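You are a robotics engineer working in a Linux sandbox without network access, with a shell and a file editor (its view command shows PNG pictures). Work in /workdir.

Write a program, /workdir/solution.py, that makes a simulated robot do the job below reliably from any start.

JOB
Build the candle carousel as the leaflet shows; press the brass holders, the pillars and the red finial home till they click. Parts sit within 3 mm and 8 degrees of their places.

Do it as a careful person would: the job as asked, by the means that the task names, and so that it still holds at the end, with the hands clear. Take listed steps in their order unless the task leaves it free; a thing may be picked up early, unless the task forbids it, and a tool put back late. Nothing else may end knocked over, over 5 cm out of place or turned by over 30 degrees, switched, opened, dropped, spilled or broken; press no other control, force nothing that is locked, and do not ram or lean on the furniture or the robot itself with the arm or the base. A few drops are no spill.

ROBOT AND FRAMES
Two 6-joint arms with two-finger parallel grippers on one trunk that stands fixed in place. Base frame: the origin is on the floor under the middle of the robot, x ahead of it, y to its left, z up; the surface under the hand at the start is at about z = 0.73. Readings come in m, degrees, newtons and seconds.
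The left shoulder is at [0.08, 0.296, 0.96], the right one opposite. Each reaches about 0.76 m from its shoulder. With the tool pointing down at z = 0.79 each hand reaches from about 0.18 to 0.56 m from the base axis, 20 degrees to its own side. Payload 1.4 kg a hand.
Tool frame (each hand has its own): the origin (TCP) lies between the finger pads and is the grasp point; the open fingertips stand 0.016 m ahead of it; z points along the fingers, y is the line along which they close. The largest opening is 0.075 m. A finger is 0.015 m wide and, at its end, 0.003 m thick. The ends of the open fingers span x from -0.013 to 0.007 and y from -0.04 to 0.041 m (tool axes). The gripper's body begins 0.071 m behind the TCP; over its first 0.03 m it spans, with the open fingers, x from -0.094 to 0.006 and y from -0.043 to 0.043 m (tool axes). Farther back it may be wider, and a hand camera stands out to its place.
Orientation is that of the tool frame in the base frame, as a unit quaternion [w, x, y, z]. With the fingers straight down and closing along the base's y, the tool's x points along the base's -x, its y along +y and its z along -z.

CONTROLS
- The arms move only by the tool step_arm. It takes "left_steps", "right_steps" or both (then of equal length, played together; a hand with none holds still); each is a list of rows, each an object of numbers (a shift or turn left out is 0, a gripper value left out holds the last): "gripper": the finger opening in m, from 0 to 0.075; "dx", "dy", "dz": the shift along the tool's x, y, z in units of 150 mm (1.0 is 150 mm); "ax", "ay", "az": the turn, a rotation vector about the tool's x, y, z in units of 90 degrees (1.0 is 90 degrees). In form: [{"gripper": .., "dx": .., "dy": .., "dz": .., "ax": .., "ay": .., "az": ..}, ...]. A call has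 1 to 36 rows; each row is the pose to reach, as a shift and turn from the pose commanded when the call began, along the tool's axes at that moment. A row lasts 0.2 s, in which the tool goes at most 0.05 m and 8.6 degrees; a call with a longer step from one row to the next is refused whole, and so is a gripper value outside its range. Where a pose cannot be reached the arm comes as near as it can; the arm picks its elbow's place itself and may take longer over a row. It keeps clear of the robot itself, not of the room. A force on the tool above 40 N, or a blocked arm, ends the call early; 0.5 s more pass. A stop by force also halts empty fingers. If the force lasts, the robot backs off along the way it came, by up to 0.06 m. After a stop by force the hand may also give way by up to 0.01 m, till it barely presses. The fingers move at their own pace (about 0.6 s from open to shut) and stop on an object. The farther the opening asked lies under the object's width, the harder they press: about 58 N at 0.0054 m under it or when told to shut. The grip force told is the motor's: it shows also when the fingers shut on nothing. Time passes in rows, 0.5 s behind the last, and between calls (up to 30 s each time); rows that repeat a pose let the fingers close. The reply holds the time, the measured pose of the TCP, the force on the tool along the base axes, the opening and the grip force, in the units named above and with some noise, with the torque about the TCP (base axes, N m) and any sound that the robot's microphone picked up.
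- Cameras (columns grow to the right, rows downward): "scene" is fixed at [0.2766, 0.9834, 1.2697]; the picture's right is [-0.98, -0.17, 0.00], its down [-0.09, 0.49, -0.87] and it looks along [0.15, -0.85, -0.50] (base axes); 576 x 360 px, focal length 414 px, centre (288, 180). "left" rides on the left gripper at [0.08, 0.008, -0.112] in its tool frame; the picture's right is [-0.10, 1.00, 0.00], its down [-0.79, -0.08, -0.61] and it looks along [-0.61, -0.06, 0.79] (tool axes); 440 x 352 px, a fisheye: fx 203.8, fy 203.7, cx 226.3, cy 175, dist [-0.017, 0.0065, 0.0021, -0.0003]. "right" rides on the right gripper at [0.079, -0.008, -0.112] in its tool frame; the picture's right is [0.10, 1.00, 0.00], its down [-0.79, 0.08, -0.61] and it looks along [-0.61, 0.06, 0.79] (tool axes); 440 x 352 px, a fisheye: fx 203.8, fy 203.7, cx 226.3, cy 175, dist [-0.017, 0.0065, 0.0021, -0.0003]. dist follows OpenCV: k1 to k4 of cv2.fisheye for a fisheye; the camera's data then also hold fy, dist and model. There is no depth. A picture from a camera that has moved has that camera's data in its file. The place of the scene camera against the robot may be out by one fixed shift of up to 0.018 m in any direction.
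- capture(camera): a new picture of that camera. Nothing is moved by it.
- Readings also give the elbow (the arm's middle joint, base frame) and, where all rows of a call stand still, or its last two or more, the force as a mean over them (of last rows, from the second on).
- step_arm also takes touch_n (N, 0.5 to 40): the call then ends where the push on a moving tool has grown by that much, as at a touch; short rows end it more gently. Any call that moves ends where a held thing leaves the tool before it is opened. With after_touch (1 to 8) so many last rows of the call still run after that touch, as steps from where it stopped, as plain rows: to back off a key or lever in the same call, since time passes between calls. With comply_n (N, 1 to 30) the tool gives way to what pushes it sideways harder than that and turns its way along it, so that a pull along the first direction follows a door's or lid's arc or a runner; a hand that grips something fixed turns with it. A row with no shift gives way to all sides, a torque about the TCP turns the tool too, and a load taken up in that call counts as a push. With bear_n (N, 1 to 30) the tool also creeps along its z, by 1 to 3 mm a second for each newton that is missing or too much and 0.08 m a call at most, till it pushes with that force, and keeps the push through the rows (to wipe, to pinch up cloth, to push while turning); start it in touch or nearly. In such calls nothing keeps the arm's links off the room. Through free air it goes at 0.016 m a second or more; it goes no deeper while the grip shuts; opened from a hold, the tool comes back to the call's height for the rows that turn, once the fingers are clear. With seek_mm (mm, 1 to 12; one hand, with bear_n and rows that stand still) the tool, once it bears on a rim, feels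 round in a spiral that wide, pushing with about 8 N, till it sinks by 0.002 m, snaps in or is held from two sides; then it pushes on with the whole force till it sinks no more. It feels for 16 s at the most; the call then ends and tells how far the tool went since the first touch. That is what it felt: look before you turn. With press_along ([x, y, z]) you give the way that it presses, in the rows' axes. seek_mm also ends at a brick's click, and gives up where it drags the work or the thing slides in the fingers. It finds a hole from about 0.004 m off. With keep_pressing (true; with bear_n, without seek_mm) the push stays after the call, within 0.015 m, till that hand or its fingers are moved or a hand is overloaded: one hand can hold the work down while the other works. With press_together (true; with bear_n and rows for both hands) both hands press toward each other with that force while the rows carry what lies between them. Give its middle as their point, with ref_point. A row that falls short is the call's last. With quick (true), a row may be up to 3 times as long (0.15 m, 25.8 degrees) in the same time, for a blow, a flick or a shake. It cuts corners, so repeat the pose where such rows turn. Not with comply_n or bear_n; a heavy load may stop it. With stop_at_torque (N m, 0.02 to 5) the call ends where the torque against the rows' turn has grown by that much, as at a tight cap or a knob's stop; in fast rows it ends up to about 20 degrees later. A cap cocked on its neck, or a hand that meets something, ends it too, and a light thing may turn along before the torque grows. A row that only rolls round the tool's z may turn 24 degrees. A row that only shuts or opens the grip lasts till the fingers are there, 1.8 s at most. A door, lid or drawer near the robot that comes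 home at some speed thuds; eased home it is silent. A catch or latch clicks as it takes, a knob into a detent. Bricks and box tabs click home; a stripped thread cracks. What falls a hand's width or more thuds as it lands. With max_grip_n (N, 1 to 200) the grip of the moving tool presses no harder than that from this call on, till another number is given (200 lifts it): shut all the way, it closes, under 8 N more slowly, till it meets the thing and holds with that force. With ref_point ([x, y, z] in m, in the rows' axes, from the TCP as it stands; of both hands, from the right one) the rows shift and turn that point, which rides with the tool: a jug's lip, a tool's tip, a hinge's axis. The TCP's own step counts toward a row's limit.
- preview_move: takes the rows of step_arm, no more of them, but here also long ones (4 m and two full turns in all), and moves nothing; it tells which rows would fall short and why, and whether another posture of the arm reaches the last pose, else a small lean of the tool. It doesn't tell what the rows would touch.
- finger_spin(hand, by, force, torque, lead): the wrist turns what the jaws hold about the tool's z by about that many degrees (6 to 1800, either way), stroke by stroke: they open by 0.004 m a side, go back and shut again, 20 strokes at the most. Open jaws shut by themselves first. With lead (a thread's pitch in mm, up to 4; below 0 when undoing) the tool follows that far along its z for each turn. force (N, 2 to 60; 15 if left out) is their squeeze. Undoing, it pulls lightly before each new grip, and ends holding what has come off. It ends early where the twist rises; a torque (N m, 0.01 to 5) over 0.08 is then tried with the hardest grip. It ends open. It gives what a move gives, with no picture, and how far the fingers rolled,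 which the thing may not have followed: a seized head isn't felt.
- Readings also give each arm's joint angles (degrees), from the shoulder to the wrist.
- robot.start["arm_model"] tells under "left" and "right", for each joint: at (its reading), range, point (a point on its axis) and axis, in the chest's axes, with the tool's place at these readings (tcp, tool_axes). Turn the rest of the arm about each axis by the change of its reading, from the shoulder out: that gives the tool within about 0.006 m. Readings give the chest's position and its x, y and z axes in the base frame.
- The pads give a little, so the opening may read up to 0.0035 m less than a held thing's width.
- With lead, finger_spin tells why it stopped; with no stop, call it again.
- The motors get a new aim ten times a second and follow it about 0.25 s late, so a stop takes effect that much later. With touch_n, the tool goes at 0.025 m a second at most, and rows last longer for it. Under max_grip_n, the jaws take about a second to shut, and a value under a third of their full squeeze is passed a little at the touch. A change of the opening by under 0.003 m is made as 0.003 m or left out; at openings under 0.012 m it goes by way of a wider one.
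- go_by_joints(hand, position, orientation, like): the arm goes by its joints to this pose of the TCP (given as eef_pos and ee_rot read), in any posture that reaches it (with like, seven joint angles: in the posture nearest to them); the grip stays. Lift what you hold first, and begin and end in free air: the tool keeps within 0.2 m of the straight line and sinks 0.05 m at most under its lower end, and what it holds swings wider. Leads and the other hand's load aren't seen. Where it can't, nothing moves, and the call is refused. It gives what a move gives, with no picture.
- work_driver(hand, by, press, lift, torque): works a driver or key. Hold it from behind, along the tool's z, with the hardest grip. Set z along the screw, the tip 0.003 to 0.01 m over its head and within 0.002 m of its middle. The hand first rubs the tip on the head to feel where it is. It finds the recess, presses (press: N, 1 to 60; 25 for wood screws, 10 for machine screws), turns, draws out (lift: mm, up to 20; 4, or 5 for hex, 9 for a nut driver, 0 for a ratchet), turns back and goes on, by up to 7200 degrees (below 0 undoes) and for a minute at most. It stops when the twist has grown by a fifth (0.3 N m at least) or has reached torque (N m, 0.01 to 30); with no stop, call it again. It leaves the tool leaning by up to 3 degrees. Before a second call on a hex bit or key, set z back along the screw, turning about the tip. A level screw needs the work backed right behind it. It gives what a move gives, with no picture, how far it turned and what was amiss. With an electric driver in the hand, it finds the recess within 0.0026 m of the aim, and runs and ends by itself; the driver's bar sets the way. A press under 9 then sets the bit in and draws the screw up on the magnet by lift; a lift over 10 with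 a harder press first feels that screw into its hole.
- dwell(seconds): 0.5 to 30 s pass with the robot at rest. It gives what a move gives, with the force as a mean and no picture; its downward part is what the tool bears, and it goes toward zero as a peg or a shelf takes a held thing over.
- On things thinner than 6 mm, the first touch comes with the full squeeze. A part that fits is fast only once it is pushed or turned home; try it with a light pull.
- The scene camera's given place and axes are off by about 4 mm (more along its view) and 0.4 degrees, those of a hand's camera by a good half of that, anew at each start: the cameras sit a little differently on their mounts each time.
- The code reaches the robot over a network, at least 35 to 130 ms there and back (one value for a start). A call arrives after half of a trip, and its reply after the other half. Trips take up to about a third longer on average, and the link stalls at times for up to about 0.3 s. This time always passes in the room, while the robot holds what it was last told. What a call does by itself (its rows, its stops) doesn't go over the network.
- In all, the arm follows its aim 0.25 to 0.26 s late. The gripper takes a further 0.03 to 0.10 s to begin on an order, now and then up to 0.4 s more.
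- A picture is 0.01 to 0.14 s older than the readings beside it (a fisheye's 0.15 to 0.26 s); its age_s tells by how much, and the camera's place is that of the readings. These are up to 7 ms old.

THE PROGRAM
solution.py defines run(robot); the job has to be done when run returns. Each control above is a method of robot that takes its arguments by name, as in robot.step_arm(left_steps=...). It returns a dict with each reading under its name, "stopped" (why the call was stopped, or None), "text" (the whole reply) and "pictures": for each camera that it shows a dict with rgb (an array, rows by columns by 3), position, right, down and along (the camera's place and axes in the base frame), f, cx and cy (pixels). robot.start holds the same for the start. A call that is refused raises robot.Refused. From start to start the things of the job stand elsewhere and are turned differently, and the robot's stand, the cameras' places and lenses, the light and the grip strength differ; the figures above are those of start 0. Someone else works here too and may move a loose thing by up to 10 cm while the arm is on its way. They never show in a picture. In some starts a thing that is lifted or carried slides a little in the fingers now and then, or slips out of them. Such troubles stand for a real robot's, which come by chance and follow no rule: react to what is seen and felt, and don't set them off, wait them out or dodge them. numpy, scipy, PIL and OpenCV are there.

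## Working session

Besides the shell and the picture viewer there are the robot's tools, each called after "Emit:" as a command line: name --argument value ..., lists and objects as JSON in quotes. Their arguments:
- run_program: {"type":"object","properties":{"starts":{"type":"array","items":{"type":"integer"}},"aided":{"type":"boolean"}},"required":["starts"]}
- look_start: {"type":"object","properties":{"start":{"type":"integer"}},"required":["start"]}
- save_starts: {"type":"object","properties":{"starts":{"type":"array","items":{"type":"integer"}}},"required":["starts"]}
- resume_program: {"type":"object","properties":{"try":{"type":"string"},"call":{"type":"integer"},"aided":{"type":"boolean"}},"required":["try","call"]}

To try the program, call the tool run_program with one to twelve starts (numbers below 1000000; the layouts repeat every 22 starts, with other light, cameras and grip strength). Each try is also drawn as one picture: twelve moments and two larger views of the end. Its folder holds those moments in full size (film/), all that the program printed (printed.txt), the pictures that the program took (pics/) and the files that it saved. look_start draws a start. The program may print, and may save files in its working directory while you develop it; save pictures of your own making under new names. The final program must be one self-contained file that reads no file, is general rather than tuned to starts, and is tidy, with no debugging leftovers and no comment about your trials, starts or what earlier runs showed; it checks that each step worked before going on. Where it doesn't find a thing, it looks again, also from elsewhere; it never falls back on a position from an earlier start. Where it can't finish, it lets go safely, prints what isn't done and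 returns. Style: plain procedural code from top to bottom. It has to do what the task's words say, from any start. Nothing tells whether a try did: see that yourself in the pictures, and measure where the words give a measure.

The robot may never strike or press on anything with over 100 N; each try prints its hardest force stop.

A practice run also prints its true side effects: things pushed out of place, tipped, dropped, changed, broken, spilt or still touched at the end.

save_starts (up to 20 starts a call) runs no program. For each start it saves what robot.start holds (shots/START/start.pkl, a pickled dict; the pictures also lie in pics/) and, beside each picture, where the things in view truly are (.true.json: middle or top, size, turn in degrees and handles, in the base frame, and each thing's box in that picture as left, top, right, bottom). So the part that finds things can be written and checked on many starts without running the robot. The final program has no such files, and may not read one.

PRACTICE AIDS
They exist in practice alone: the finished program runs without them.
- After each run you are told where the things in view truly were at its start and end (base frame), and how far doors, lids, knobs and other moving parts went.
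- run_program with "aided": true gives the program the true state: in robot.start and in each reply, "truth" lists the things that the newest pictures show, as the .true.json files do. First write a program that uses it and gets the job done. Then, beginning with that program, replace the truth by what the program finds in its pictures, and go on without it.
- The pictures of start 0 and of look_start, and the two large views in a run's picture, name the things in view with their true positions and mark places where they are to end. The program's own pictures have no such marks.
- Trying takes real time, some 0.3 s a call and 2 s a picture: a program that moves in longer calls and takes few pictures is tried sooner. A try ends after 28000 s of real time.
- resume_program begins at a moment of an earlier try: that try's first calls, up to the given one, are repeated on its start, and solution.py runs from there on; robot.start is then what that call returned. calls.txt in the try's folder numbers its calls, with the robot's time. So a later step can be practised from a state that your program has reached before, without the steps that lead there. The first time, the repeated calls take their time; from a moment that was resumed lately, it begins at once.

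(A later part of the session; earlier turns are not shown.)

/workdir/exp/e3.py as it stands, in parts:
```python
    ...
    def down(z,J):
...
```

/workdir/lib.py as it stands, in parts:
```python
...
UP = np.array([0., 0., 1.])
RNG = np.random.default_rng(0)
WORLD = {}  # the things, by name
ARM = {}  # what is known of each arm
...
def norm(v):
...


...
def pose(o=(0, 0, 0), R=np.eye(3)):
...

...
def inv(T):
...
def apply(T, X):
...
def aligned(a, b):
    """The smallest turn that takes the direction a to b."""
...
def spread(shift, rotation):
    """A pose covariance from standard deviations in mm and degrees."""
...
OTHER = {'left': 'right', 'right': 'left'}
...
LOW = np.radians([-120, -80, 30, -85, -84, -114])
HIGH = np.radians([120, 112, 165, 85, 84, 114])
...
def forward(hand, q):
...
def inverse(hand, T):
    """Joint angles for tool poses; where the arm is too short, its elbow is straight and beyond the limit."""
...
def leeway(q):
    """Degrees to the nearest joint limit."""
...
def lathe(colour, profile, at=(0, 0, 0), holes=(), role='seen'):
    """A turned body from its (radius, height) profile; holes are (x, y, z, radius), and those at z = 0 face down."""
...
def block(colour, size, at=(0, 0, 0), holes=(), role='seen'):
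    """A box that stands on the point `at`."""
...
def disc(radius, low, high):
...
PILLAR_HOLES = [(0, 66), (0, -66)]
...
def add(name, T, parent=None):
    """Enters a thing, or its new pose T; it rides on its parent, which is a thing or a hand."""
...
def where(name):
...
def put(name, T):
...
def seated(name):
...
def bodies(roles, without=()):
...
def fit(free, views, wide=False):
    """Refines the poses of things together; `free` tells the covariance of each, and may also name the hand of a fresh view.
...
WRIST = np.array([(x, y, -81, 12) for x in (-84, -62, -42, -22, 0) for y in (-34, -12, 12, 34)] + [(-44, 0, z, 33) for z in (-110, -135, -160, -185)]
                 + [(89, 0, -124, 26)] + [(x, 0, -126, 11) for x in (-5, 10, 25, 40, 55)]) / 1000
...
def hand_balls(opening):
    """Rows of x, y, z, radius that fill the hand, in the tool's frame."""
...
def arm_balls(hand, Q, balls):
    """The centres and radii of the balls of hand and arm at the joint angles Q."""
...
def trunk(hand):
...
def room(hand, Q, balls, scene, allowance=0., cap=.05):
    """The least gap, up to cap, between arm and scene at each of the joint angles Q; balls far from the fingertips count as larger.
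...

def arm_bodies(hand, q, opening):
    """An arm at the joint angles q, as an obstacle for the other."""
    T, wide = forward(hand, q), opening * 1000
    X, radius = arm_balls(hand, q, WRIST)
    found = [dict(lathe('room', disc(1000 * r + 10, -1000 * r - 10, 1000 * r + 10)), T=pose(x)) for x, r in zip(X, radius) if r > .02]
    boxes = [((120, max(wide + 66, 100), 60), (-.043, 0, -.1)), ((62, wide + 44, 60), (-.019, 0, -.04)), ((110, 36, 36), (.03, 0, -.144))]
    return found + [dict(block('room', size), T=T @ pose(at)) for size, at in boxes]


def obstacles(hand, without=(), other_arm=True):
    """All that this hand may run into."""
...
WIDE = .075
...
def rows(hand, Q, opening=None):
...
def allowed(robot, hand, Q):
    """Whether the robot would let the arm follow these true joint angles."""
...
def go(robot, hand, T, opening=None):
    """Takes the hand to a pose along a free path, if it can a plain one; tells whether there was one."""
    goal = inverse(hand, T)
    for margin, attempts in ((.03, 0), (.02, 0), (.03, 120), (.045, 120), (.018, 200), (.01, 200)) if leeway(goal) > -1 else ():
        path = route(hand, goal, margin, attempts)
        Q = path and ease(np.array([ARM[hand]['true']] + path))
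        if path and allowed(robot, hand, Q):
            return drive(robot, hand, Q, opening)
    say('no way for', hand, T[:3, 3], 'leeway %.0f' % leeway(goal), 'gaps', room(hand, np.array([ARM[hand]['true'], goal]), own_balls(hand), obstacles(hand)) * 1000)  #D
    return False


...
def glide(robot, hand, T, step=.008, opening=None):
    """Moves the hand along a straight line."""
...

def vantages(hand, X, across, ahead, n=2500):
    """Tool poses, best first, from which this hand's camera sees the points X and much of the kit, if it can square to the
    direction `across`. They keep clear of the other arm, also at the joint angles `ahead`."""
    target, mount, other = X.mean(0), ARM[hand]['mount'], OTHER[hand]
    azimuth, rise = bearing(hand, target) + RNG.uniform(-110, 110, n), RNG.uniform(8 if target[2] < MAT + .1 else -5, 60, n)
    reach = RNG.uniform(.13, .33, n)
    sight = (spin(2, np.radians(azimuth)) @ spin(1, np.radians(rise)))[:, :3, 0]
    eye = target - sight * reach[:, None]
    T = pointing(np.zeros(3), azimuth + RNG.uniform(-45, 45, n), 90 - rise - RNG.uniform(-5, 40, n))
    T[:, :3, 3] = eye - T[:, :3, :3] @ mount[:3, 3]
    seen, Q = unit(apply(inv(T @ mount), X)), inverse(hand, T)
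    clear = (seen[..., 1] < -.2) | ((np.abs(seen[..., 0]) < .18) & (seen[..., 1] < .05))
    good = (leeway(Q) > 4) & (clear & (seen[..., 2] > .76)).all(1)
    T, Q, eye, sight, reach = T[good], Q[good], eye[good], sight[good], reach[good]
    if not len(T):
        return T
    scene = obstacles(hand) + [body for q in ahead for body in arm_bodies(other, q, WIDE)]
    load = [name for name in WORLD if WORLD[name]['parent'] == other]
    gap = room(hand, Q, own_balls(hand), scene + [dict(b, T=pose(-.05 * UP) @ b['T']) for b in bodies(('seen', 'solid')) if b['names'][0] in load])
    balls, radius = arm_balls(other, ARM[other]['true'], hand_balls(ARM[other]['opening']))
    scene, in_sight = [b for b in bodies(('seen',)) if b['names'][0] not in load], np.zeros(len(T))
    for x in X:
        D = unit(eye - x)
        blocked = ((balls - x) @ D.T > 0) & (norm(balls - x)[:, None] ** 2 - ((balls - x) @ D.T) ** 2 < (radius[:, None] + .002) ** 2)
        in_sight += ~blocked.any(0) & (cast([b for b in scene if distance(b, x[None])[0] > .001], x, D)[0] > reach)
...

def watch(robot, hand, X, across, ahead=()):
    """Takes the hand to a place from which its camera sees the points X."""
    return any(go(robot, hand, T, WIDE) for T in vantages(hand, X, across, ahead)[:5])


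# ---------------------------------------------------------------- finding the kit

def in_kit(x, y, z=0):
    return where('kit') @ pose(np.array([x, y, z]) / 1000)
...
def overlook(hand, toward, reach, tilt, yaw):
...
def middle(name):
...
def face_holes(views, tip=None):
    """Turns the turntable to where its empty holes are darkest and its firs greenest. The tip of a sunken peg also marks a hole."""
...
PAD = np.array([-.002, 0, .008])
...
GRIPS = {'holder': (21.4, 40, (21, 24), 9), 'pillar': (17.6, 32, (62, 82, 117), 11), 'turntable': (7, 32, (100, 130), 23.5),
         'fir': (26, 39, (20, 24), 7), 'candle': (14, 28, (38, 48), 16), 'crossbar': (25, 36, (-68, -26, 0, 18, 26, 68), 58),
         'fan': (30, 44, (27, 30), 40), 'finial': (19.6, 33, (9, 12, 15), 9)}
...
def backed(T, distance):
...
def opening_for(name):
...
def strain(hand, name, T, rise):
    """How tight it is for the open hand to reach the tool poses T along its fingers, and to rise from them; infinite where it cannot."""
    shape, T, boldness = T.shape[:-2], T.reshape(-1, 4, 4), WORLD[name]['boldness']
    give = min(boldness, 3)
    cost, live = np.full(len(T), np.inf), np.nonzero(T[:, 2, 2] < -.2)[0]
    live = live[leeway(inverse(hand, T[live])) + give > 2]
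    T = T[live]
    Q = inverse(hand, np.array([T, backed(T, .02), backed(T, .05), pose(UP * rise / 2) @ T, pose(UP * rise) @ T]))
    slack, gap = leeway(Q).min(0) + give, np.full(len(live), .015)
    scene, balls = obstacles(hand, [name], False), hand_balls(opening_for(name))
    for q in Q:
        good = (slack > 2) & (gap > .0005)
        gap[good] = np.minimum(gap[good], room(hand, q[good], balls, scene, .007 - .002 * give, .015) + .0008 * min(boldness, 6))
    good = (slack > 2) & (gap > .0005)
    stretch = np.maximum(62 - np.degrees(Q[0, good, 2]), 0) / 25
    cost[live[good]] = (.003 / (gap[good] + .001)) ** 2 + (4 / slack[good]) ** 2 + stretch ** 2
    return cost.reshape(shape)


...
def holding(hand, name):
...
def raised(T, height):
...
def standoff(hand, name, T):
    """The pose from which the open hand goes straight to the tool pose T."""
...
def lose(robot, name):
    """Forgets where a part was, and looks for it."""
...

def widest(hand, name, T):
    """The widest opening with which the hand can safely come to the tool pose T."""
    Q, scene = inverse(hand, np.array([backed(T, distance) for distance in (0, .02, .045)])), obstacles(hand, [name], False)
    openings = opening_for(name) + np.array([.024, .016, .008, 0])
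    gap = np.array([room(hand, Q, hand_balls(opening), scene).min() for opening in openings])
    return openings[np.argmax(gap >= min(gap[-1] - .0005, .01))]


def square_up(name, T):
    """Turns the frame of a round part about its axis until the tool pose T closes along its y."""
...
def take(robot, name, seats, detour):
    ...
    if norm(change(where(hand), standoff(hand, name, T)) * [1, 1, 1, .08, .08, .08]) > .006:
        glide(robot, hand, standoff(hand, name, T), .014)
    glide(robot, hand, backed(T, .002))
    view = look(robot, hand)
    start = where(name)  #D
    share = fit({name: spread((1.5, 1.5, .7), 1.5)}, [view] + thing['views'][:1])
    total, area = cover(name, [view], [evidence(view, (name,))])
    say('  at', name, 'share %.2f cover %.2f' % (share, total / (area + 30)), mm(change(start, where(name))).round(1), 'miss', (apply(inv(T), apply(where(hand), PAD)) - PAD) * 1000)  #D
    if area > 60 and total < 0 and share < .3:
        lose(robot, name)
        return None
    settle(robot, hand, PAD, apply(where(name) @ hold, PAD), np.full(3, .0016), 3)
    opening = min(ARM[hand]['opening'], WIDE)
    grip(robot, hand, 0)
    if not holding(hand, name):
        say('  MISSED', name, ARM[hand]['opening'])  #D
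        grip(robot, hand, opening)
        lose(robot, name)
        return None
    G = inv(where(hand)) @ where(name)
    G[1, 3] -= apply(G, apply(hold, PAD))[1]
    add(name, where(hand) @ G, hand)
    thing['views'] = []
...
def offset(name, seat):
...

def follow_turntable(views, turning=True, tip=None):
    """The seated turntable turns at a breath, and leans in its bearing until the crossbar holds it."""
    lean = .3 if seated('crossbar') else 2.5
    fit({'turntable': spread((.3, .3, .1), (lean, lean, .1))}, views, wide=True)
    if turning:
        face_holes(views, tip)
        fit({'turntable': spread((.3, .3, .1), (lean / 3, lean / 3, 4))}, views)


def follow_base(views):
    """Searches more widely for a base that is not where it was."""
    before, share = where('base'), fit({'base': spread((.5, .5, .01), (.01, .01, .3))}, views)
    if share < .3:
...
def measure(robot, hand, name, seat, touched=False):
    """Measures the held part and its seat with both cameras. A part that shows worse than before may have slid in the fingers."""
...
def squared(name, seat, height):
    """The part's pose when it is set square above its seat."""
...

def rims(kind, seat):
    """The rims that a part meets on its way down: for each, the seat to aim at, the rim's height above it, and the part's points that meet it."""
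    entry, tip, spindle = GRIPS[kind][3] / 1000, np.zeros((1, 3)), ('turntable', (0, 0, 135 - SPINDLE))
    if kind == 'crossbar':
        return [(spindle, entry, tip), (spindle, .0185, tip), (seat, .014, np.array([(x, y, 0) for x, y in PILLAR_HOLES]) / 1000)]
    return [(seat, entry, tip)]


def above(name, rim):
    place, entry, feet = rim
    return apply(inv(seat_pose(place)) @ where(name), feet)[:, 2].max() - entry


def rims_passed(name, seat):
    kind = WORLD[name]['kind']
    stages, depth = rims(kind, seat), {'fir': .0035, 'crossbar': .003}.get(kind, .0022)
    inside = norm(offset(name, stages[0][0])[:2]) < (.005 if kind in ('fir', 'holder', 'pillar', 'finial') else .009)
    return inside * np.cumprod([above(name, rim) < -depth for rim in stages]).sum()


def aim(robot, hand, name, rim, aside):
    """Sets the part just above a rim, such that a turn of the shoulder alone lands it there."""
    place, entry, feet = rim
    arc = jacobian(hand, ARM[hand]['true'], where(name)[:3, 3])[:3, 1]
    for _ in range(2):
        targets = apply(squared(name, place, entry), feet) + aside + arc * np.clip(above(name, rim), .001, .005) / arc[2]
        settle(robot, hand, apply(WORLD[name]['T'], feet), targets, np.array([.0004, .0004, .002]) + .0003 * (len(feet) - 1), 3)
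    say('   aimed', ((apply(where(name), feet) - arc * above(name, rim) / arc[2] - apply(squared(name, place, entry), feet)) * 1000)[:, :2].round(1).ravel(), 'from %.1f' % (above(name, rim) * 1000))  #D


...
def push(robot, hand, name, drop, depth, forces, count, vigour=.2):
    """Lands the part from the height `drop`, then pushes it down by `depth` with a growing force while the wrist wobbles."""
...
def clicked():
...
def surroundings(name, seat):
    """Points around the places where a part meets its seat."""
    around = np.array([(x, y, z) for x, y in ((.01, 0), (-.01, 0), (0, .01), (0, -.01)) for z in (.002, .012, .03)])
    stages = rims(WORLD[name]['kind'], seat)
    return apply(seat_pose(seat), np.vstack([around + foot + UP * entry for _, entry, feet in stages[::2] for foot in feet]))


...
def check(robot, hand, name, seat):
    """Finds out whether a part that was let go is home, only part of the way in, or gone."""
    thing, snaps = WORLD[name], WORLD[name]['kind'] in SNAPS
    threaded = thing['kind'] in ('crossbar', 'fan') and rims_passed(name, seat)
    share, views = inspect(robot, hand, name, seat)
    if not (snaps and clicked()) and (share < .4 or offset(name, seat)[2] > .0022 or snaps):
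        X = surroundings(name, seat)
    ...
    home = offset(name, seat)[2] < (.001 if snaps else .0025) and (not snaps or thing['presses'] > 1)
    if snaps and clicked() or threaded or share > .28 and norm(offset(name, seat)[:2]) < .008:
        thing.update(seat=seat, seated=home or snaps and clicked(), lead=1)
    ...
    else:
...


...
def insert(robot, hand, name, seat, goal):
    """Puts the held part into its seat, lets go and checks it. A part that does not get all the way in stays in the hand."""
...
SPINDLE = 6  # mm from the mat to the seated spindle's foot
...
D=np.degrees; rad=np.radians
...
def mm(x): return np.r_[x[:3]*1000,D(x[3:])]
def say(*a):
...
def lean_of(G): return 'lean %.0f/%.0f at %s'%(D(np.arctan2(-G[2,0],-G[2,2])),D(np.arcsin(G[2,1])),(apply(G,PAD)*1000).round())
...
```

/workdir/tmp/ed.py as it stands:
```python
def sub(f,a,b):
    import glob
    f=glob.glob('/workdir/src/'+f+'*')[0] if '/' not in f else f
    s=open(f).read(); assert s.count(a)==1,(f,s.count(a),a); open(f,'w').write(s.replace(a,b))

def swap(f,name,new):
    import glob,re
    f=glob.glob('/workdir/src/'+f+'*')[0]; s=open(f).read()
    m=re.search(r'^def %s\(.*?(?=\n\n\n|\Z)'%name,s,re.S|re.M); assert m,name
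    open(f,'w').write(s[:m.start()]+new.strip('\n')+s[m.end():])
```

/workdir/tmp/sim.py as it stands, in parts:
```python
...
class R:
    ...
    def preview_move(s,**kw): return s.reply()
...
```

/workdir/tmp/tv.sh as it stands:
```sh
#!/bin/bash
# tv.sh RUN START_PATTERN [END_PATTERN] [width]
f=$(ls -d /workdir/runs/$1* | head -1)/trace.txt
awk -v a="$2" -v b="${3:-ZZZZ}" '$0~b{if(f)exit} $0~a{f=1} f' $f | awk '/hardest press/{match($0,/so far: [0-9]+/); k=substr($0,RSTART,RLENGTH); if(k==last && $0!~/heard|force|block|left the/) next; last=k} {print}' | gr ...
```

```bash
cd /workdir && python - <<'E'
import sys; sys.path.insert(0,'tmp')
from ed import *
# preview / watch
swap('50','allowed','''
def preview(robot, hand, Q):
    """What the robot says to these true joint angles as a path."""
    Q = Q[np.unique(np.linspace(0, len(Q) - 1, 30).round().astype(int))] - (ARM[hand]['true'] - ARM[hand]['q'])
    try:
        text = robot.preview_move(**rows(hand, np.clip(Q, LOW, HIGH)))['text']
    except robot.Refused:
        return 'fall short'
    if 'fall short' in text or leeway(Q[-1]) <= 0: say('   preview', D(Q[-1]).round(), len(Q), text[:200])  #D
    return text if leeway(Q[-1]) > 0 else text + ' fall short'
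''')
sub('50',"if path and allowed(robot, hand, Q):","if path and 'fall short' not in preview(robot, hand, Q):")
swap('40','arm_bodies','''
def arm_bodies(hand, q, opening, margin=0):
    """An arm at the joint angles q, as an obstacle for the other; the margin is in mm."""
    T, wide = forward(hand, q), opening * 1000
    X, radius = arm_balls(hand, q, WRIST)
    found = [dict(lathe('room', disc(r, -r, r)), T=pose(x)) for x, r in zip(X[radius > .02], 1000 * radius[radius > .02] + 10 + margin)]
    boxes = [((120, max(wide + 66, 100), 60), (-43, 0, -100)), ((62, wide + 44, 60), (-19, 0, -40)), ((110, 36, 36), (30, 0, -144))]
    return found + [dict(block('room', np.add(size, 2 * margin)), T=T @ pose((at - UP * margin) / 1000)) for size, at in boxes]
''')
sub('60','def vantages(hand, X, across, ahead, n=2500):','def vantages(hand, X, across, ahead, margin, n=2500):')
sub('60','arm_bodies(other, q, WIDE)]','arm_bodies(other, q, WIDE, margin)]')
swap('60','watch','''
def watch(robot, hand, X, across, ahead=()):
    """Takes the hand to a place from which its camera sees the points X, and at which it is not in the other arm's way."""
    for margin in (0, 30, 55):
        any(go(robot, hand, T, WIDE) for T in vantages(hand, X, across, ahead, margin)[:5])
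        if not len(ahead) or 'other arm' not in preview(robot, OTHER[hand], np.array(ahead)):
            return
''')
# parked arm in strain
swap('70','park','''
def parking(hand):
    """Two poses at the hand's own side, as far out as there is room for."""
    T = np.array([overlook(hand, toward, .2, 0, toward) for toward in (10, 0, -10, -20)])
    walls = [body for body in bodies(('solid',)) if body['colour'] == 'room']
    return T[np.argsort(-room(hand, inverse(hand, T), hand_balls(WIDE), walls + trunk(hand), cap=.035), kind='stable')[:2]]


def park(robot, hand):
    """Takes a hand out of the way; tells whether it is there."""
    T = parking(hand)
    return norm(T[:, :3, 3] - where(hand)[:3, 3]).min() < .02 or any(go(robot, hand, place, WIDE) for place in T)
''')
sub('80','''    scene, balls = obstacles(hand, [name], False), hand_balls(opening_for(name))
''','''    scene = obstacles(hand, [name], False) + arm_bodies(OTHER[hand], inverse(OTHER[hand], parking(OTHER[hand])[0]), WIDE, -8)
    balls = hand_balls(opening_for(name))
''')
# widest
swap('85','widest','''
def widest(hand, name, T):
    """The widest opening with which the hand can safely come to the tool pose T. It may come nearer to the ground than to other things."""
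    Q = inverse(hand, np.array([backed(T, distance) for distance in (0, .02, .045)]))
    scene = [dict(body, T=raised(body['T'], -.008 * (body['colour'] in ('mat', 'table')))) for body in obstacles(hand, [name], False)]
    openings = opening_for(name) + np.array([.024, .016, .008, .004, 0])
    gap = np.array([room(hand, Q, hand_balls(opening), scene).min() for opening in openings])
    return openings[np.argmax(gap >= np.minimum(gap[-1] - .0005, (openings - GRIPS[WORLD[name]['kind']][0] / 1000) / 2).clip(max=.01))]
''')
sub('85','''    if area > 60 and total < 0 and share < .3:
        lose(robot, name)
        return None
''','''    if area > 60 and total < 0 and share < .3:
        lose(robot, name)
        return None
    if (apply(inv(T), apply(where(hand), PAD)) - PAD)[2] < -.008:
        glide(robot, hand, standoff(hand, name, T), .014)
        return None
''')
# rims
swap('85','rims','''
def rims(kind, seat):
    """The rims that a part meets on its way down. For each: the seat to aim at, the rim's height above it, the part's points that meet it,
    and how far these must lie under it to have passed."""
    entry, tip, spindle = GRIPS[kind][3] / 1000, np.zeros((1, 3)), ('turntable', (0, 0, 135 - SPINDLE))
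    if kind == 'crossbar':
        return [(spindle, entry, tip, .0055), (spindle, .0185, tip, .0014), (seat, .014, np.array([(x, y, 0) for x, y in PILLAR_HOLES]) / 1000, .003)]
    return [(seat, entry, tip, .0035 if kind == 'fir' else .0022)]
''')
sub('85','''    place, entry, feet = rim
    return apply(inv''','''    place, entry, feet, _ = rim
    return apply(inv''')
swap('85','rims_passed','''
def threaded(name):
    return WORLD[name]['kind'] == 'crossbar' and WORLD[name]['seat'] is not None


def rims_passed(name, seat):
    kind = WORLD[name]['kind']
    stages, play = rims(kind, seat), .02 if threaded(name) else .005 if kind in ('fir', 'holder', 'pillar', 'finial') else .009
    return (norm(offset(name, stages[0][0])[:2]) < play) * np.cumprod([above(name, rim) < -rim[3] for rim in stages]).sum()
''')
sub('85','''    place, entry, feet = rim
    arc =''','''    place, entry, feet, _ = rim
    arc =''')
sub('85','np.clip(above(name, rim), .001, .005) / arc[2]','np.clip(above(name, rim), .001, .005 if len(feet) == 1 else .0015) / arc[2]')
swap('85','enter','''
def within_reach(hand, T):
    q = inverse(hand, T)
    return leeway(q) > -4 and room(hand, q[None], hand_balls(ARM[hand]['opening']), obstacles(hand, other_arm=False))[0] > -.004


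def enter(robot, hand, name, seat):
    """Works the part past each rim on its way; tells whether it did. It is never lifted back over a rim."""
    thing, kind, landed = WORLD[name], WORLD[name]['kind'], False
    stages, tries = rims(kind, seat), [0, 0, 0]
    while holding(hand, name) and (stage := rims_passed(name, seat)) < len(stages) and tries[stage] < 6:
        rim, tries[stage], thing['seat'] = stages[stage], tries[stage] + 1, seat if stage else None
        place, entry, _, depth = rim
        vigour = min(.05 + .15 * tries[stage], .7) if kind in ('holder', 'pillar') else .2
        astray = not stage and norm(offset(name, place)[:2]) > .004
        if landed and kind != 'crossbar' and not astray and above(name, rim) < (-.001 if kind == 'fir' else -.0003):
            landed = False
            push(robot, hand, name, 0, .003, (3, 8), 12, (vigour + .2) / 2)
        else:
            if astray and above(name, rim) < .001:
                glide(robot, hand, raised(where(hand), .004 - above(name, rim)))
            T = squared(name, place, entry + (.001 if stage == 2 else .006)) @ inv(thing['T'])
            if not within_reach(hand, T):
                say('   out of reach', D(inverse(hand, T)).round(), lean_of(inv(thing['T'])))  #D
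                break
            glide(robot, hand, T)
            measure(robot, hand, name, seat)
            if rims_passed(name, seat) != stage or not holding(hand, name) or max(above(name, rim), norm(offset(name, place)[:2])) > .014:
                continue
            landed, forces = True, ((0, 1.5), (1, 3), (1, 3))[stage] if kind == 'crossbar' else (1, 4)
            aim(robot, hand, name, rim, RNG.standard_normal(3) * [.0007, .0007, 0] * (tries[stage] > 2))
            push(robot, hand, name, above(name, rim) + .0015, max(depth - .0015, .002), forces, 16, vigour)
            if above(name, rim) > .002:
                thing['share'] = 1
        measure(robot, hand, name, seat, True)
    return holding(hand, name) and rims_passed(name, seat) == len(stages)
''')
sub('85','for _, entry, feet in stages[::2]','for _, entry, feet, _ in stages[::2]')
swap('85','follow_turntable','''
def follow_turntable(views, turning=True, tip=None):
    """The seated turntable turns at a breath, and leans in its bearing as far as the crossbar lets it."""
    T, lean = where('turntable'), 2.5
    if 'crossbar' in WORLD and threaded('crossbar'):
        put('turntable', pose(T[:3, 3], aligned(T[:3, 2], middle('crossbar') - T[:3, 3]) @ T[:3, :3]))
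        lean = .3 if seated('crossbar') else .8
    fit({'turntable': spread((.3, .3, .1), (lean, lean, .1))}, views, wide=True)
    if turning:
        face_holes(views, tip)
        fit({'turntable': spread((.3, .3, .1), (lean / 3, lean / 3, 4))}, views)
''')
sub('85',"threaded = thing['kind'] in ('crossbar', 'fan') and rims_passed(name, seat)","on_spindle = thing['kind'] in ('crossbar', 'fan') and rims_passed(name, seat)")
sub('85',"if snaps and clicked() or threaded or share","if snaps and clicked() or on_spindle or share")
E
grep -n "allowed" src/* tmp/sim.py; grep -h "fan" runs/030_*/trace.txt | grep "SEATED\|FAN" | tr -s ' ' | cut -c1-140; grep -h "SEATED? crossbar" runs/030_*/trace.txt | tr -s ' ' | cut -c1-140
```

```text
1995/290 FAN fan [ 0 0 146] cost 0.4
2077/303 SEATED? fan click False share 0.50 off [0.3 0.2 0.9] tilt [0.2 0.4]
2027/276 FAN fan [ 0 0 146] cost 0.6
2111/289 SEATED? fan click False share 0.47 off [-0.2 0.6 -0.3] tilt [ 0.3 -0.5]
2118/308 FAN fan [ 0 0 146] cost 0.3
2202/321 SEATED? fan click False share 0.51 off [0.3 0.3 1.5] tilt [0.6 0.2]
1416/193 FAN fan [ 0 0 146] cost 0.9
1495/206 SEATED? fan click False share 0.50 off [0.2 0.3 0.1] tilt [-0.1 -0.1]
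1885/261 FAN fan [ 0 0 146] cost 0.4
1915/264 FAN fan [ 0 0 146] cost 0.4
1987/277 SEATED? fan click False share 0.56 off [-0.1 -0.2 0.5] tilt [ 0.5 -0.4]
1773/282 FAN fan [ 0 0 146] cost 0.3
1865/295 SEATED? fan click False share 0.54 off [ 0.1 -0.4 0.9] tilt [ 0.4 -0.2]
1408/198 FAN fan [ 0 0 146] cost 0.4
1486/211 SEATED? fan click False share 0.52 off [0.2 0.3 0.5] tilt [ 0.2 -0. ]
1494/205 FAN fan [ 0 0 146] cost 0.5
1572/218 SEATED? fan click False share 0.59 off [-0.1 0.4 -0.3] tilt [ 0.1 -0.5]
1792/232 FAN fan [ 0 0 146] cost 0.9
1894/249 SEATED? fan click False share 0.42 off [0.1 0. 0.7] tilt [0.5 0.1]
1995/290 SEATED? crossbar click False share 0.61 off [-0.3 -0. 1. ] tilt [-0.3 -0.1]
1931/261 SEATED? crossbar click False share 0.59 off [-0.3 -0.3 0.9] tilt [0.4 0.1]
2118/308 SEATED? crossbar click False share 0.65 off [-0.3 -0.2 0.9] tilt [ 0.6 -0.3]
1416/193 SEATED? crossbar click False share 0.67 off [-0.9 -0.4 0.6] tilt [-0.3 -0.2]
1885/261 SEATED? crossbar click False share 0.63 off [-0.4 0. 0.3] tilt [ 0.5 -0.1]
1773/282 SEATED? crossbar click False share 0.58 off [-0.7 -0.8 0.2] tilt [ 0.9 -0.2]
1408/198 SEATED? crossbar click False share 0.59 off [-1.6 -0.8 1. ] tilt [-0.2 -0.2]
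1494/205 SEATED? crossbar click False share 0.66 off [-0.5 -0.5 0.7] tilt [-0.5 -0.1]
1792/232 SEATED? crossbar click False share 0.56 0.56 off [-0.3 0.3 0.9] tilt [-0.7 -0.1]
```

```bash
cd /workdir && python - <<'E'
import sys; sys.path.insert(0,'tmp')
from ed import *
sub('85','''    T, lean = where('turntable'), 2.5
    if 'crossbar' in WORLD and threaded('crossbar'):
        put('turntable', pose(T[:3, 3], aligned(T[:3, 2], middle('crossbar') - T[:3, 3]) @ T[:3, :3]))
        lean = .3 if seated('crossbar') else .8
''','''    T, lean = where('turntable'), .3 if seated('crossbar') else 2.5
    if 'crossbar' in WORLD and threaded('crossbar') and not seated('crossbar'):
        put('turntable', pose(T[:3, 3], aligned(T[:3, 2], middle('crossbar') - T[:3, 3]) @ T[:3, :3]))
        lean = .8
''')
E
tmp/tv.sh 030_start71 "PILLAR" "" 170 | head -40; grep -n "LOST" -B3 -A4 runs/030_start85/trace.txt | tr -s ' ' | cut -c1-170 | head -40
```

```text
 411/54 PILLAR pillar 1 [ 0 -66 9] cost 0.7
 411/54 plan pillar 1 [ 25. -230. 3.] t0 h0 cost 0.7 right lean 28/0 at [-0. 0. 62.]
 425/55 examine pillar 1 1 lead 0.85 t0:0.77+0.15
 425/55 LOST pillar 1 [ 25. -230. 3.] t0 h0
 433/57 examine pillar 1 1 lead 0.01 t90:0.01+0.47 t90:0.01+0.46 t0:0.01+0.47
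 433/57 examine pillar 1 2 lead 0.01 t90:0.02+0.41 t90:0.02+0.39 t0:0.03+0.23
 433/57 examine pillar 1 2 lead 0.01 t90:0.02+0.40 t0:0.04+0.33 t91:0.07+0.03
 433/57 examine pillar 1 2 lead 0.83 t0:0.76+0.14
 465/61 examine pillar 1 3 lead 0.01 t90:0.03+0.37 t90:0.03+0.37 t0:0.03+0.27
 465/61 examine pillar 1 3 lead 0.00 t90:0.02+0.34 t90:0.03+0.33 t0:0.02+0.26
 465/61 examine pillar 1 3 lead 0.01 t90:0.03+0.36 t90:0.03+0.35 t0:0.05+0.19
 465/61 examine pillar 1 3 lead 0.02 t90:0.02+0.36 t0:0.04+0.27 t90:0.07+0.00
 498/65 examine pillar 1 3 lead 0.01 t90:0.03+0.37 t90:0.03+0.37 t0:0.03+0.27
 498/65 examine pillar 1 3 lead 0.03 t0:0.03+0.34 t90:0.08+0.17 t90:0.21+-0.17
 498/65 examine pillar 1 3 lead 0.02 t91:0.11+0.18 t90:0.08+0.20 t1:0.12+0.06
 498/65 PILLAR pillar 0 [ 0 -66 9] cost 0.7
 498/65 plan pillar 0 [ 25. -165. 3.] t0 h0 cost 0.7 right lean 28/0 at [ 0. 0. 62.]
 508/66 examine pillar 0 1 lead 0.96 t0:0.85+0.22
 514/67 at pillar 0 share 0.86 cover 0.19 [-0.1 -0. -0.4 -0.3 0.6 -0. ] miss [-3.02 -1.09 -0.17]
 523/68 examine pillar 0 1 lead 0.99 t1:0.87+0.26 t2:0.84+0.22 t0:0.81+0.21 t8:0.70+0.22
 523/68 held pillar 0 opening 16.3 share 0.84 moved [-1.8 0.7 1.2 -0.3 -0.2 0.3] lean 29/-0 at [ 0. -0. 65.]
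 523/68 carry pillar 0 cost 0.7 to seat
 534/70 examine pillar 0 2 lead 0.85 t1:0.71+0.28 t2:0.68+0.29 t2:0.67+0.29 t0:0.56+0.28
 534/70 measure 0.66 off [-6.3 0.3 38.6] tilt [0.5 0.5] F [ 0. -0. 1.] TT 
 539/72 measure 0.70 off [ 0. -1.3 15.2] tilt [0.2 0.4] F [0. 0. 1.] TT 
 544/72 aimed [-0.3 -0.1] from 5.8
 549/72 pushed 4 N reads [-1.2 -1. 1. ] F [ 0. -1. 5.]
 550/74 measure 0.74 off [ 0.2 -0.3 1.7] tilt [ 0.5 -0. ] F [-2. 0. -1.] TT 
 560/74 pushed 9 N reads [-1.5 -1. -4.3] F [-5. -4. 12.]
 564/74 !! right None ['heard: snap'] F [-5. -2.5 19. ]
 564/74 pushed 15 N reads [-3.8 -1.9 -7.7] F [-5. -2. 19.]
 570/76 SEATED? pillar 0 click True share 0.85 off [ 0.6 0.3 -0.1] tilt [0.7 0.3]
 602/80 examine pillar 1 1 lead 0.12 t0:0.21+0.13 t90:0.16+-0.01 t90:0.11+-0.13
 602/80 examine pillar 1 1 lead 0.08 t0:0.19+0.17 t90:0.16+0.06 t90:0.06+0.01
 634/84 examine pillar 1 2 lead 0.02 t91:0.22+0.10 t0:0.17+0.16 t89:0.12+0.07
 634/84 examine pillar 1 2 lead 0.04 t1:0.07+0.22 t90:0.17+-0.05 t91:0.11+0.07
 634/84 examine pillar 1 3 lead 0.01 t90:0.02+0.17 t90:0.02+0.15 t0:0.02+0.06
 634/84 examine pillar 1 3 lead 0.05 t89:0.04+0.25 t0:0.03+0.16 t90:0.08+-0.09
 671/88 examine pillar 1 3 lead 0.03 t90:0.25+0.10 t0:0.18+0.18 t90:0.16+0.06
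 671/88 examine pillar 1 3 lead 0.02 t0:0.18+0.13 t90:0.17+0.11 t91:0.13+0.17
153- 654/77 PILLAR pillar 0 [ 0 66 9] cost 1.3
154- 654/77 plan pillar 0 [ 25. -165. 3.] t0 h0 cost 1.3 right lean 49/0 at [-0. 0. 62.]
155- 670/78 examine pillar 0 1 lead 0.70 t0:0.63+0.15
156: 670/78 LOST pillar 0 [ 25. -165. 3.] t0 h0
157- 680/80 examine pillar 0 2 lead 0.91 t0:0.81+0.20
158- 680/80 == call 370 pillar
159- 680/80 PILLAR pillar 1 [ 0 66 9] cost 1.3
160- 680/80 plan pillar 1 [ 25. -230. 3.] t0 h0 cost 1.3 right lean 49/0 at [ 0. 0. 62.]
```

```bash
cd /workdir && cat src/30_vision.py
```

```text
# ---------------------------------------------------------------- cameras

VISIBLE = ('seen', 'thin', 'backdrop')


def project(view, X, T=None):
    T = view['T'] if T is None else T
    Y = (X - T[:3, 3]) @ T[:3, :3]
    r = np.hypot(Y[..., 0], Y[..., 1]) + 1e-12
    t = np.arctan2(r, Y[..., 2])
    return Y[..., :2] * (t * np.polyval(view['lens'], t * t) / r)[..., None] * view['f'] + view['centre']


def rays(view, uv):
    xy = (np.asarray(uv, float) - view['centre']) / view['f']
    t = d = norm(xy) + 1e-12
    for _ in range(5):
        t = d / np.polyval(view['lens'], t * t)
    return np.concatenate([xy * (np.sin(t) / d)[..., None], np.cos(t)[..., None]], -1) @ view['T'][:3, :3].T


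def lookup(image, uv):
    flat = uv.reshape(len(uv), -1, 2).astype(np.float32)
    return cv2.remap(image, flat, None, cv2.INTER_LINEAR, borderMode=cv2.BORDER_REPLICATE).reshape(uv.shape[:-1] + image.shape[2:])


def develop(picture):
    """A view: the picture with its lens, its log colours and the mask of its usable pixels."""
    image = np.ascontiguousarray(picture['rgb'][..., :3]).astype(np.float32)
    log = np.log(cv2.GaussianBlur(image, (0, 0), .6) + 10)
    y, x = np.mgrid[:image.shape[0], :image.shape[1]]
    mask = (np.hypot(x - picture['cx'], y - picture['cy']) < 206) & (x > 4) & (x < image.shape[1] - 5) & (y > 4) & (y < 223)
    return dict(image=image, colours=np.dstack([log[..., 0] - log[..., 1], log[..., 1] - log[..., 2], log.mean(2)]),
                mask=mask.astype(np.uint8), f=np.array([picture['f'], picture['fy']]), centre=np.array([picture['cx'], picture['cy']]),
                lens=np.r_[picture['dist'][::-1], 1])


def hide(view, X, border):
    """Takes the hull of the points X out of the view's mask."""
    X = X[(X - view['T'][:3, 3]) @ view['T'][:3, 2] > .005]
    if len(X):
        hull = cv2.convexHull(project(view, X).round().astype(np.int32))
        cv2.fillConvexPoly(view['mask'], hull, 0)
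        cv2.polylines(view['mask'], [hull], True, 0, 2 * border - 1)


# ---------------------------------------------------------------- the model's edges in a picture

def hit(body, eye, D):
    """Distance along the unit rays D at which they enter the body."""
    T, t = body['T'], np.full(len(D), np.inf)
    m = apply(T, body['middle']) - eye
    near = np.nonzero(m @ m - np.maximum(D @ m, 0) ** 2 < body['reach'] ** 2)[0]
    if not len(near):
        return t
    e, d = (eye - T[:3, 3]) @ T[:3, :3], D[near] @ T[:3, :3]
    with np.errstate(all='ignore'):
        if 'size' in body:
            t0, t1 = (body['middle'] - body['size'] / 2 - e) / d, (body['middle'] + body['size'] / 2 - e) / d
            enter = np.minimum(t0, t1).max(1)
            t[near] = np.where((enter < np.maximum(t0, t1).min(1)) & (enter > 0), enter, np.inf)
            return t
        if 'corners' in body:
            s, C = -e[2] / d[:, 2], body['corners']
            inward = np.cross(UP, np.roll(C, -1, 0) - C)
            t[near] = np.where((s > 0) & ((e + s[:, None] * d) @ inward.T > (C * inward).sum(1)).all(1), s, np.inf)
            return t
        r0, z0 = body['profile'][:-1].T
        dr, dz = np.diff(body['profile'], axis=0).T
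        dx, dy, dw = d.T[:, :, None]
        flat = np.abs(dz) < 1e-6
        k = dr / np.where(flat, 1, dz)
        q = r0 + k * (e[2] - z0)
        A, B, C = dx * dx + dy * dy - (k * dw) ** 2, e[0] * dx + e[1] * dy - q * k * dw, e[0] ** 2 + e[1] ** 2 - q * q
        s = np.where(flat, (z0 - e[2]) / dw, (-B - np.sign(dz) * np.sqrt(B * B - A * C)) / A)
        f = np.where(flat, (np.hypot(e[0] + s * dx, e[1] + s * dy) - r0) / dr, (e[2] + s * dw - z0) / dz)
        t[near] = np.where((f >= 0) & (f <= 1) & (s > 0), s, np.inf).min(1)
    return t


def cast(scene, eye, D):
    t = np.stack([hit(body, eye, D) for body in scene])
    return t.min(0), np.where(np.isfinite(t.min(0)), t.argmin(0), -1)


def edge_rows(X, tangent, outward, kind):
    return np.column_stack([X, np.broadcast_to(tangent, X.shape), np.broadcast_to(outward, X.shape), np.broadcast_to(kind, len(X))])


def fractions(length, step, least=1):
    n = max(least, int(length / step))
    return (np.arange(n)[:, None] + .5) / n


def ring(radius, step):
    a = 2 * np.pi * fractions(2 * np.pi * radius, step, 10)[:, 0]
    return np.stack([np.cos(a), np.sin(a), 0 * a], 1), np.stack([-np.sin(a), np.cos(a), 0 * a], 1)


def block_outline(body, e, step):
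    rows, axis, half = [np.zeros((0, 10))], np.eye(3), body['size'] / 2
    for i, j, k in ((0, 1, 2), (1, 2, 0), (2, 0, 1)):
        for a, b in ((1, 1), (1, -1), (-1, 1), (-1, -1)):
            p = body['middle'] + a * half[j] * axis[j] + b * half[k] * axis[k]
            faces = int(a * (e - p)[j] > 0) + int(b * (e - p)[k] > 0)
            if faces:
                along = 2 * fractions(2 * half[i], step * (2 if half[i] > .15 else 1)) - 1
                rows.append(edge_rows(p + along * half[i] * axis[i], axis[i], a * axis[j] + b * axis[k], faces - 1))
    return rows


def lathe_outline(body, e, step):
    rows, P = [np.zeros((0, 10))], body['profile']
    d = np.diff(P, axis=0)
    N = unit(np.stack([d[:, 1], -d[:, 0]], 1))
    for i, (r, z) in enumerate(P[:-1]):
        if i and r > 0:
            U, tangent = ring(r, step)
            sight = np.stack([U @ e - r, np.full(len(U), e[2] - z)], 1)
            before, after, m = sight @ N[i - 1] > 0, sight @ N[i] > 0, N[i - 1] + N[i]
            rim = (before != after) & (d[i - 1, 0] * d[i, 1] > d[i - 1, 1] * d[i, 0])
            keep = rim | (before & after & (N[i - 1] @ N[i] < .5))
            rows.append(edge_rows(r * U + z * UP, tangent, m[0] * U + m[1] * UP, 1 - rim)[keep])
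        if N[i, 0] > 1e-3 and norm(d[i]) > step / 2:
            cosine = (r - N[i, 1] * (e[2] - z) / N[i, 0]) / (np.hypot(e[0], e[1]) + 1e-9)
            S = P[i] + fractions(norm(d[i]), step) * d[i]
            for side in (-1, 1) if abs(cosine) < 1 else ():
                a = np.arctan2(e[1], e[0]) + side * np.arccos(cosine)
                U = np.array([np.cos(a), np.sin(a), 0])
                rows.append(edge_rows(S[:, :1] * U + S[:, 1:] * UP, unit(d[i, 0] * U + d[i, 1] * UP), N[i, 0] * U + N[i, 1] * UP, 0))
    return rows


def plate_outline(body, e, step):
    C = body['corners']
    return [edge_rows(a + d * fractions(norm(d), 2 * step), unit(d), np.cross(d, UP), 0) for a, d in zip(C[:-1], np.diff(C, axis=0))]


def outline(body, eye, step):
    """Rows of place, tangent, outward direction and kind (0 silhouette, 1 crease, 2 hole) along a body's edges."""
    T = body['T']
    e = (eye - T[:3, 3]) @ T[:3, :3]
    rows = (block_outline if 'size' in body else lathe_outline if 'profile' in body else plate_outline)(body, e, step)
    for x, y, z, r in body['holes']:
        if (e[2] > z) == (z > 0):
            U, tangent = ring(r, min(step, .002))
            rows.append(edge_rows(r * U + [x, y, z], tangent, U, 2))
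    rows = np.vstack(rows)
    return np.column_stack([apply(T, rows[:, :3]), rows[:, 3:6] @ T[:3, :3].T, rows[:, 6:9] @ T[:3, :3].T, rows[:, 9]])


def edges(view, scene, chosen, pixels=3.):
    """The visible edge points of the chosen bodies, fewer on edges seen end on, with the colour step expected across each."""
    eye, rows = view['T'][:3, 3], []
    for i in chosen:
        found = outline(scene[i], eye, pixels * max(norm(apply(scene[i]['T'], scene[i]['middle']) - eye), .1) / view['f'][0])
        rows.append(np.column_stack([found, np.full(len(found), i)]))
    rows = np.vstack(rows)
    u, v = np.clip(project(view, rows[:, :3]).round().astype(int), 0, np.array(view['mask'].shape[::-1]) - 1).T
    broadside = np.minimum(2 * norm(np.cross(unit(rows[:, :3] - eye), rows[:, 3:6])), 1)
    rows = rows[(view['mask'][v, u] > 0) & (np.cumsum(broadside) % 1 < broadside)]
    X, kind, body = rows[:, :3], rows[:, 9], rows[:, 10].astype(int)
    side = unit(np.cross(X - eye, rows[:, 3:6]))
    side *= np.where((side * rows[:, 6:9]).sum(1) < 0, -1, 1)[:, None]
    t, behind = cast(scene, eye, unit(unit(X - eye) + side * (kind == 0)[:, None] * .3 / view['f'][0]))
    colours = np.array([MATERIALS[b['colour']][:3] for b in scene] + [MATERIALS['room'][:3]], float)
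    want = colours[behind] - colours[body]
    want[kind == 1], want[kind == 2] = 0, (0, 0, 2)
    keep = t > norm(X - eye) - .001
    return dict(X=X[keep], side=side[keep], want=want[keep], body=body[keep], kind=kind[keep])


def geometry(view, edge):
    """Each edge point's pixel, its normal in the picture, and the shift along that normal for a shift of the point."""
    X = edge['X']
    uv = project(view, X)
    J = (project(view, X[:, None] + 1e-5 * np.eye(3)) - uv[:, None]) / 1e-5
    normal = unit(np.einsum('ni,nij->nj', np.cross(edge['side'], unit(X - view['T'][:3, 3])), J)[:, ::-1] * [1, -1])
    gain = np.einsum('nij,nj->ni', J, normal)
    sign = np.sign((gain * edge['side']).sum(1))[:, None]
    return uv, normal * sign, gain * sign


def likeness(step, want):
    """How much a colour step looks like the expected one, from 0 to 1."""
    want, step = want * [1, 1, .35], step * [1, 1, .5]
    size, plain = norm(want), .6 * norm(step)
    s = np.where(size > .2, np.maximum((step * want).sum(-1) / (size + 1e-6), .35 * plain), plain)
    return s * s / (s * s + .07 ** 2 + (.15 * size) ** 2)


def search(view, edge, sigma):
    """For each edge point: the offset in pixels of the picture's best edge along the normal, its quality, and the gain."""
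    if not len(edge['X']):
        return np.zeros(0), np.zeros(0), np.zeros((0, 3))
    uv, normal, gain = geometry(view, edge)
    n = 2 * int(np.ceil(2.5 * sigma) + 3)
    d = np.arange(-n, n + 1) / 2
    P, beside = uv[:, None] + d[:, None] * normal[:, None], .8 * (normal[:, ::-1] * [1, -1])[:, None]
    F = (lookup(view['colours'], P + beside) + lookup(view['colours'], P - beside)) / 2
    C = lookup(view['image'], P + beside) + lookup(view['image'], P - beside) + lookup(view['image'], P)
    G = norm(C[:, 4:] - C[:, :-4] + C[:, 3:-1] - C[:, 1:-3])
    peak = np.pad((G[:, 1:-1] >= G[:, :-2]) & (G[:, 1:-1] > G[:, 2:]), ((0, 0), (1, 1)))
    quality = likeness(F[:, 4:] - F[:, :-4], edge['want'][:, None]) * peak * (lookup(view['mask'], P[:, 2:-2]) > 0)
    k = np.clip((quality * np.exp(-.5 * (d[2:-2] / sigma) ** 2)).argmax(1), 1, len(d) - 6)
    i = np.arange(len(k))
    a, b, c = G[i, k - 1], G[i, k], G[i, k + 1]
    return d[k + 2] + .5 * np.clip(.5 * (a - c) / (a - 2 * b + c - 1e-6), -.5, .5), quality[i, k], gain


def twist(gain, X, T):
    return np.hstack([gain, np.cross(X - T[:3, 3], gain)])


def solve(J, d, quality, sigma, prior, offset):
    """The robust step x that explains the edge offsets d = J x, and its covariance; the estimate is `offset` from its prior."""
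    x = np.zeros(len(prior))
    for _ in range(4):
        w = quality / (1 + ((d - J @ x) / (.4 * sigma)) ** 2) / sigma ** 2
        cov = np.linalg.inv(J.T @ (w[:, None] * J) + prior)
        x = cov @ (J.T @ (w * d) - prior @ offset)
    return x, cov


def scatter(pairs, cov, pivot=None):
    """Tries many moves drawn from cov, of the camera or else of the edges about a pivot; returns the best."""
    cases, root = [], np.linalg.cholesky(cov)
    for view, edge in pairs:
        use = RNG.permutation(np.nonzero(norm(edge['want'] * [1, 1, .35]) > .2)[0])[:300]
        if len(use):
            uv, normal, _ = geometry(view, edge)
            X, T = edge['X'][use], view['T'] if pivot is None else pivot
            flow = np.stack([project(view, X + 1e-5 * (x[:3] + np.cross(x[3:], X - T[:3, 3]))) - uv[use] for x in np.eye(6)]) / 1e-5
            cases.append((view, uv[use], normal[use], edge['want'][use], root.T @ flow.reshape(6, -1) * (-1 if pivot is None else 1)))
    z = np.vstack([np.zeros(6), RNG.standard_normal((2000, 6))])
    for gap, shrink in ((4, .35), (3, .18), (2, .08), (1.5, 0)) if cases else ():
        scores = []
        for view, uv, normal, want, flow in cases:
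            F, P = cv2.GaussianBlur(view['colours'], (0, 0), gap / 2), uv + (z @ flow).reshape(len(z), -1, 2)
            scores.append(np.where(lookup(view['mask'], P) > 0, likeness(lookup(F, P + gap * normal) - lookup(F, P - gap * normal), want), .3))
        best = z[np.argsort(.002 * (z * z).sum(1) - np.hstack(scores).mean(1))[:16]]
        z = np.vstack([best, np.repeat(best, 25, 0) + shrink * RNG.standard_normal((400, 6))])
    return root @ z[0]


def locate(view, cov, base_cov):
    """Refines the camera's pose against the kit and what is built, and with it the pose of the loose base."""
    start, base = view['T'], where('base')
    prior = np.linalg.inv(np.block([[cov, np.zeros((6, 6))], [np.zeros((6, 6)), base_cov]]))
    scene = bodies(VISIBLE)
    chosen = [i for i, b in enumerate(scene) if b['role'] != 'backdrop' and 'kit' in b['names']]
    if np.trace(cov[3:, 3:]) > np.radians(.5) ** 2:
        view['T'] = moved(start, scatter([(view, edges(view, scene, chosen, 4))], 2 * cov))
    for sigma in (3, 1.5, 1):
        edge = edges(view, scene, chosen)
        d, quality, gain = search(view, edge, sigma)
        on_base = np.array(['base' in b['names'] for b in scene])[edge['body'], None]
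        J = np.hstack([-twist(gain, edge['X'], view['T']), twist(gain, edge['X'], where('base')) * on_base])
        x, left = solve(J, d, quality, sigma, prior, np.r_[change(start, view['T']), change(base, where('base'))])
        view['T'] = moved(view['T'], x[:6])
        put('base', moved(where('base'), x[6:]))
        scene = bodies(VISIBLE)
    view['cov'], view['fit'] = left[:6, :6], np.sum(quality * (np.abs(d - J @ x) < 1)) / (len(d) + 20)


def refine(free, views, start):
    """Fits the poses of things and cameras to the edges in the views, with priors about their poses `start`."""
    cameras = {view['hand']: view for view in views if view['hand'] in free}
    prior, first = np.linalg.inv(block_diag(*free.values())), next(iter(free))
    for sigma in (2.5, 1.5, 1, 1):
        scene, now = bodies(VISIBLE), {key: cameras[key]['T'] if key in cameras else where(key) for key in free}
        chosen, rows = [i for i, b in enumerate(scene) if set(b['names']) & set(free)], []
        for view in views:
            edge = edges(view, scene, chosen, 2)
            d, quality, gain = search(view, edge, sigma)
            rides = [np.array([key in b['names'] for b in scene])[edge['body']] - 1. * (key == view['hand']) for key in free]
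            own = np.array([b['names'][0] == first for b in scene])[edge['body']] & (edge['kind'] != 1)
            rows.append((d, quality * np.where(edge['kind'] == 1, .3, 1), own, np.hstack([twist(gain, edge['X'], now[key]) * r[:, None] for key, r in zip(free, rides)])))
        d, quality, own, J = [np.concatenate(a) for a in zip(*rows)]
        offset = [change(start[key] if key in cameras else now[key] @ inv(WORLD[key]['T']) @ start[key], now[key]) for key in free]
        x, _ = solve(J, d, quality, sigma, prior, np.concatenate(offset))
        for key, step in sorted(zip(free, x.reshape(-1, 6)), key=lambda item: -len(family(item[0]))):
            if key in cameras:
                cameras[key]['T'] = moved(now[key], step)
                follow(key, cameras[key])
            else:
                put(key, moved(now[key], step))
    return np.sum((quality * (np.abs(d - J @ x) < 1))[own]) / (own.sum() + 3)


def fit(free, views, wide=False):
    """Refines the poses of things together; `free` tells the covariance of each, and may also name the hand of a fresh view.
    The first thing may be searched for more widely. Returns the share of its edges that were found."""
    start = {key: WORLD[key]['T'] for key in free if key in WORLD} | {view['hand']: view['T'] for view in views}
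    if wide:
        first, scene, results = next(iter(free)), bodies(VISIBLE), []
        T, chosen = where(first), [i for i, b in enumerate(scene) if first in b['names']]
        jump = scatter([(view, edges(view, scene, chosen, 2)) for view in views], free[first], T)
        for x, bonus in ((0 * jump, .02), (jump, 0)):
            put(first, moved(T, x))
            share = refine({first: free[first]}, views, start)
            results.append((share + bonus, share, where(first)))
        _, share, T = max(results, key=lambda result: result[0])
        put(first, T)
        if len(free) == 1:
            return share
    return refine(free, views, start)
```

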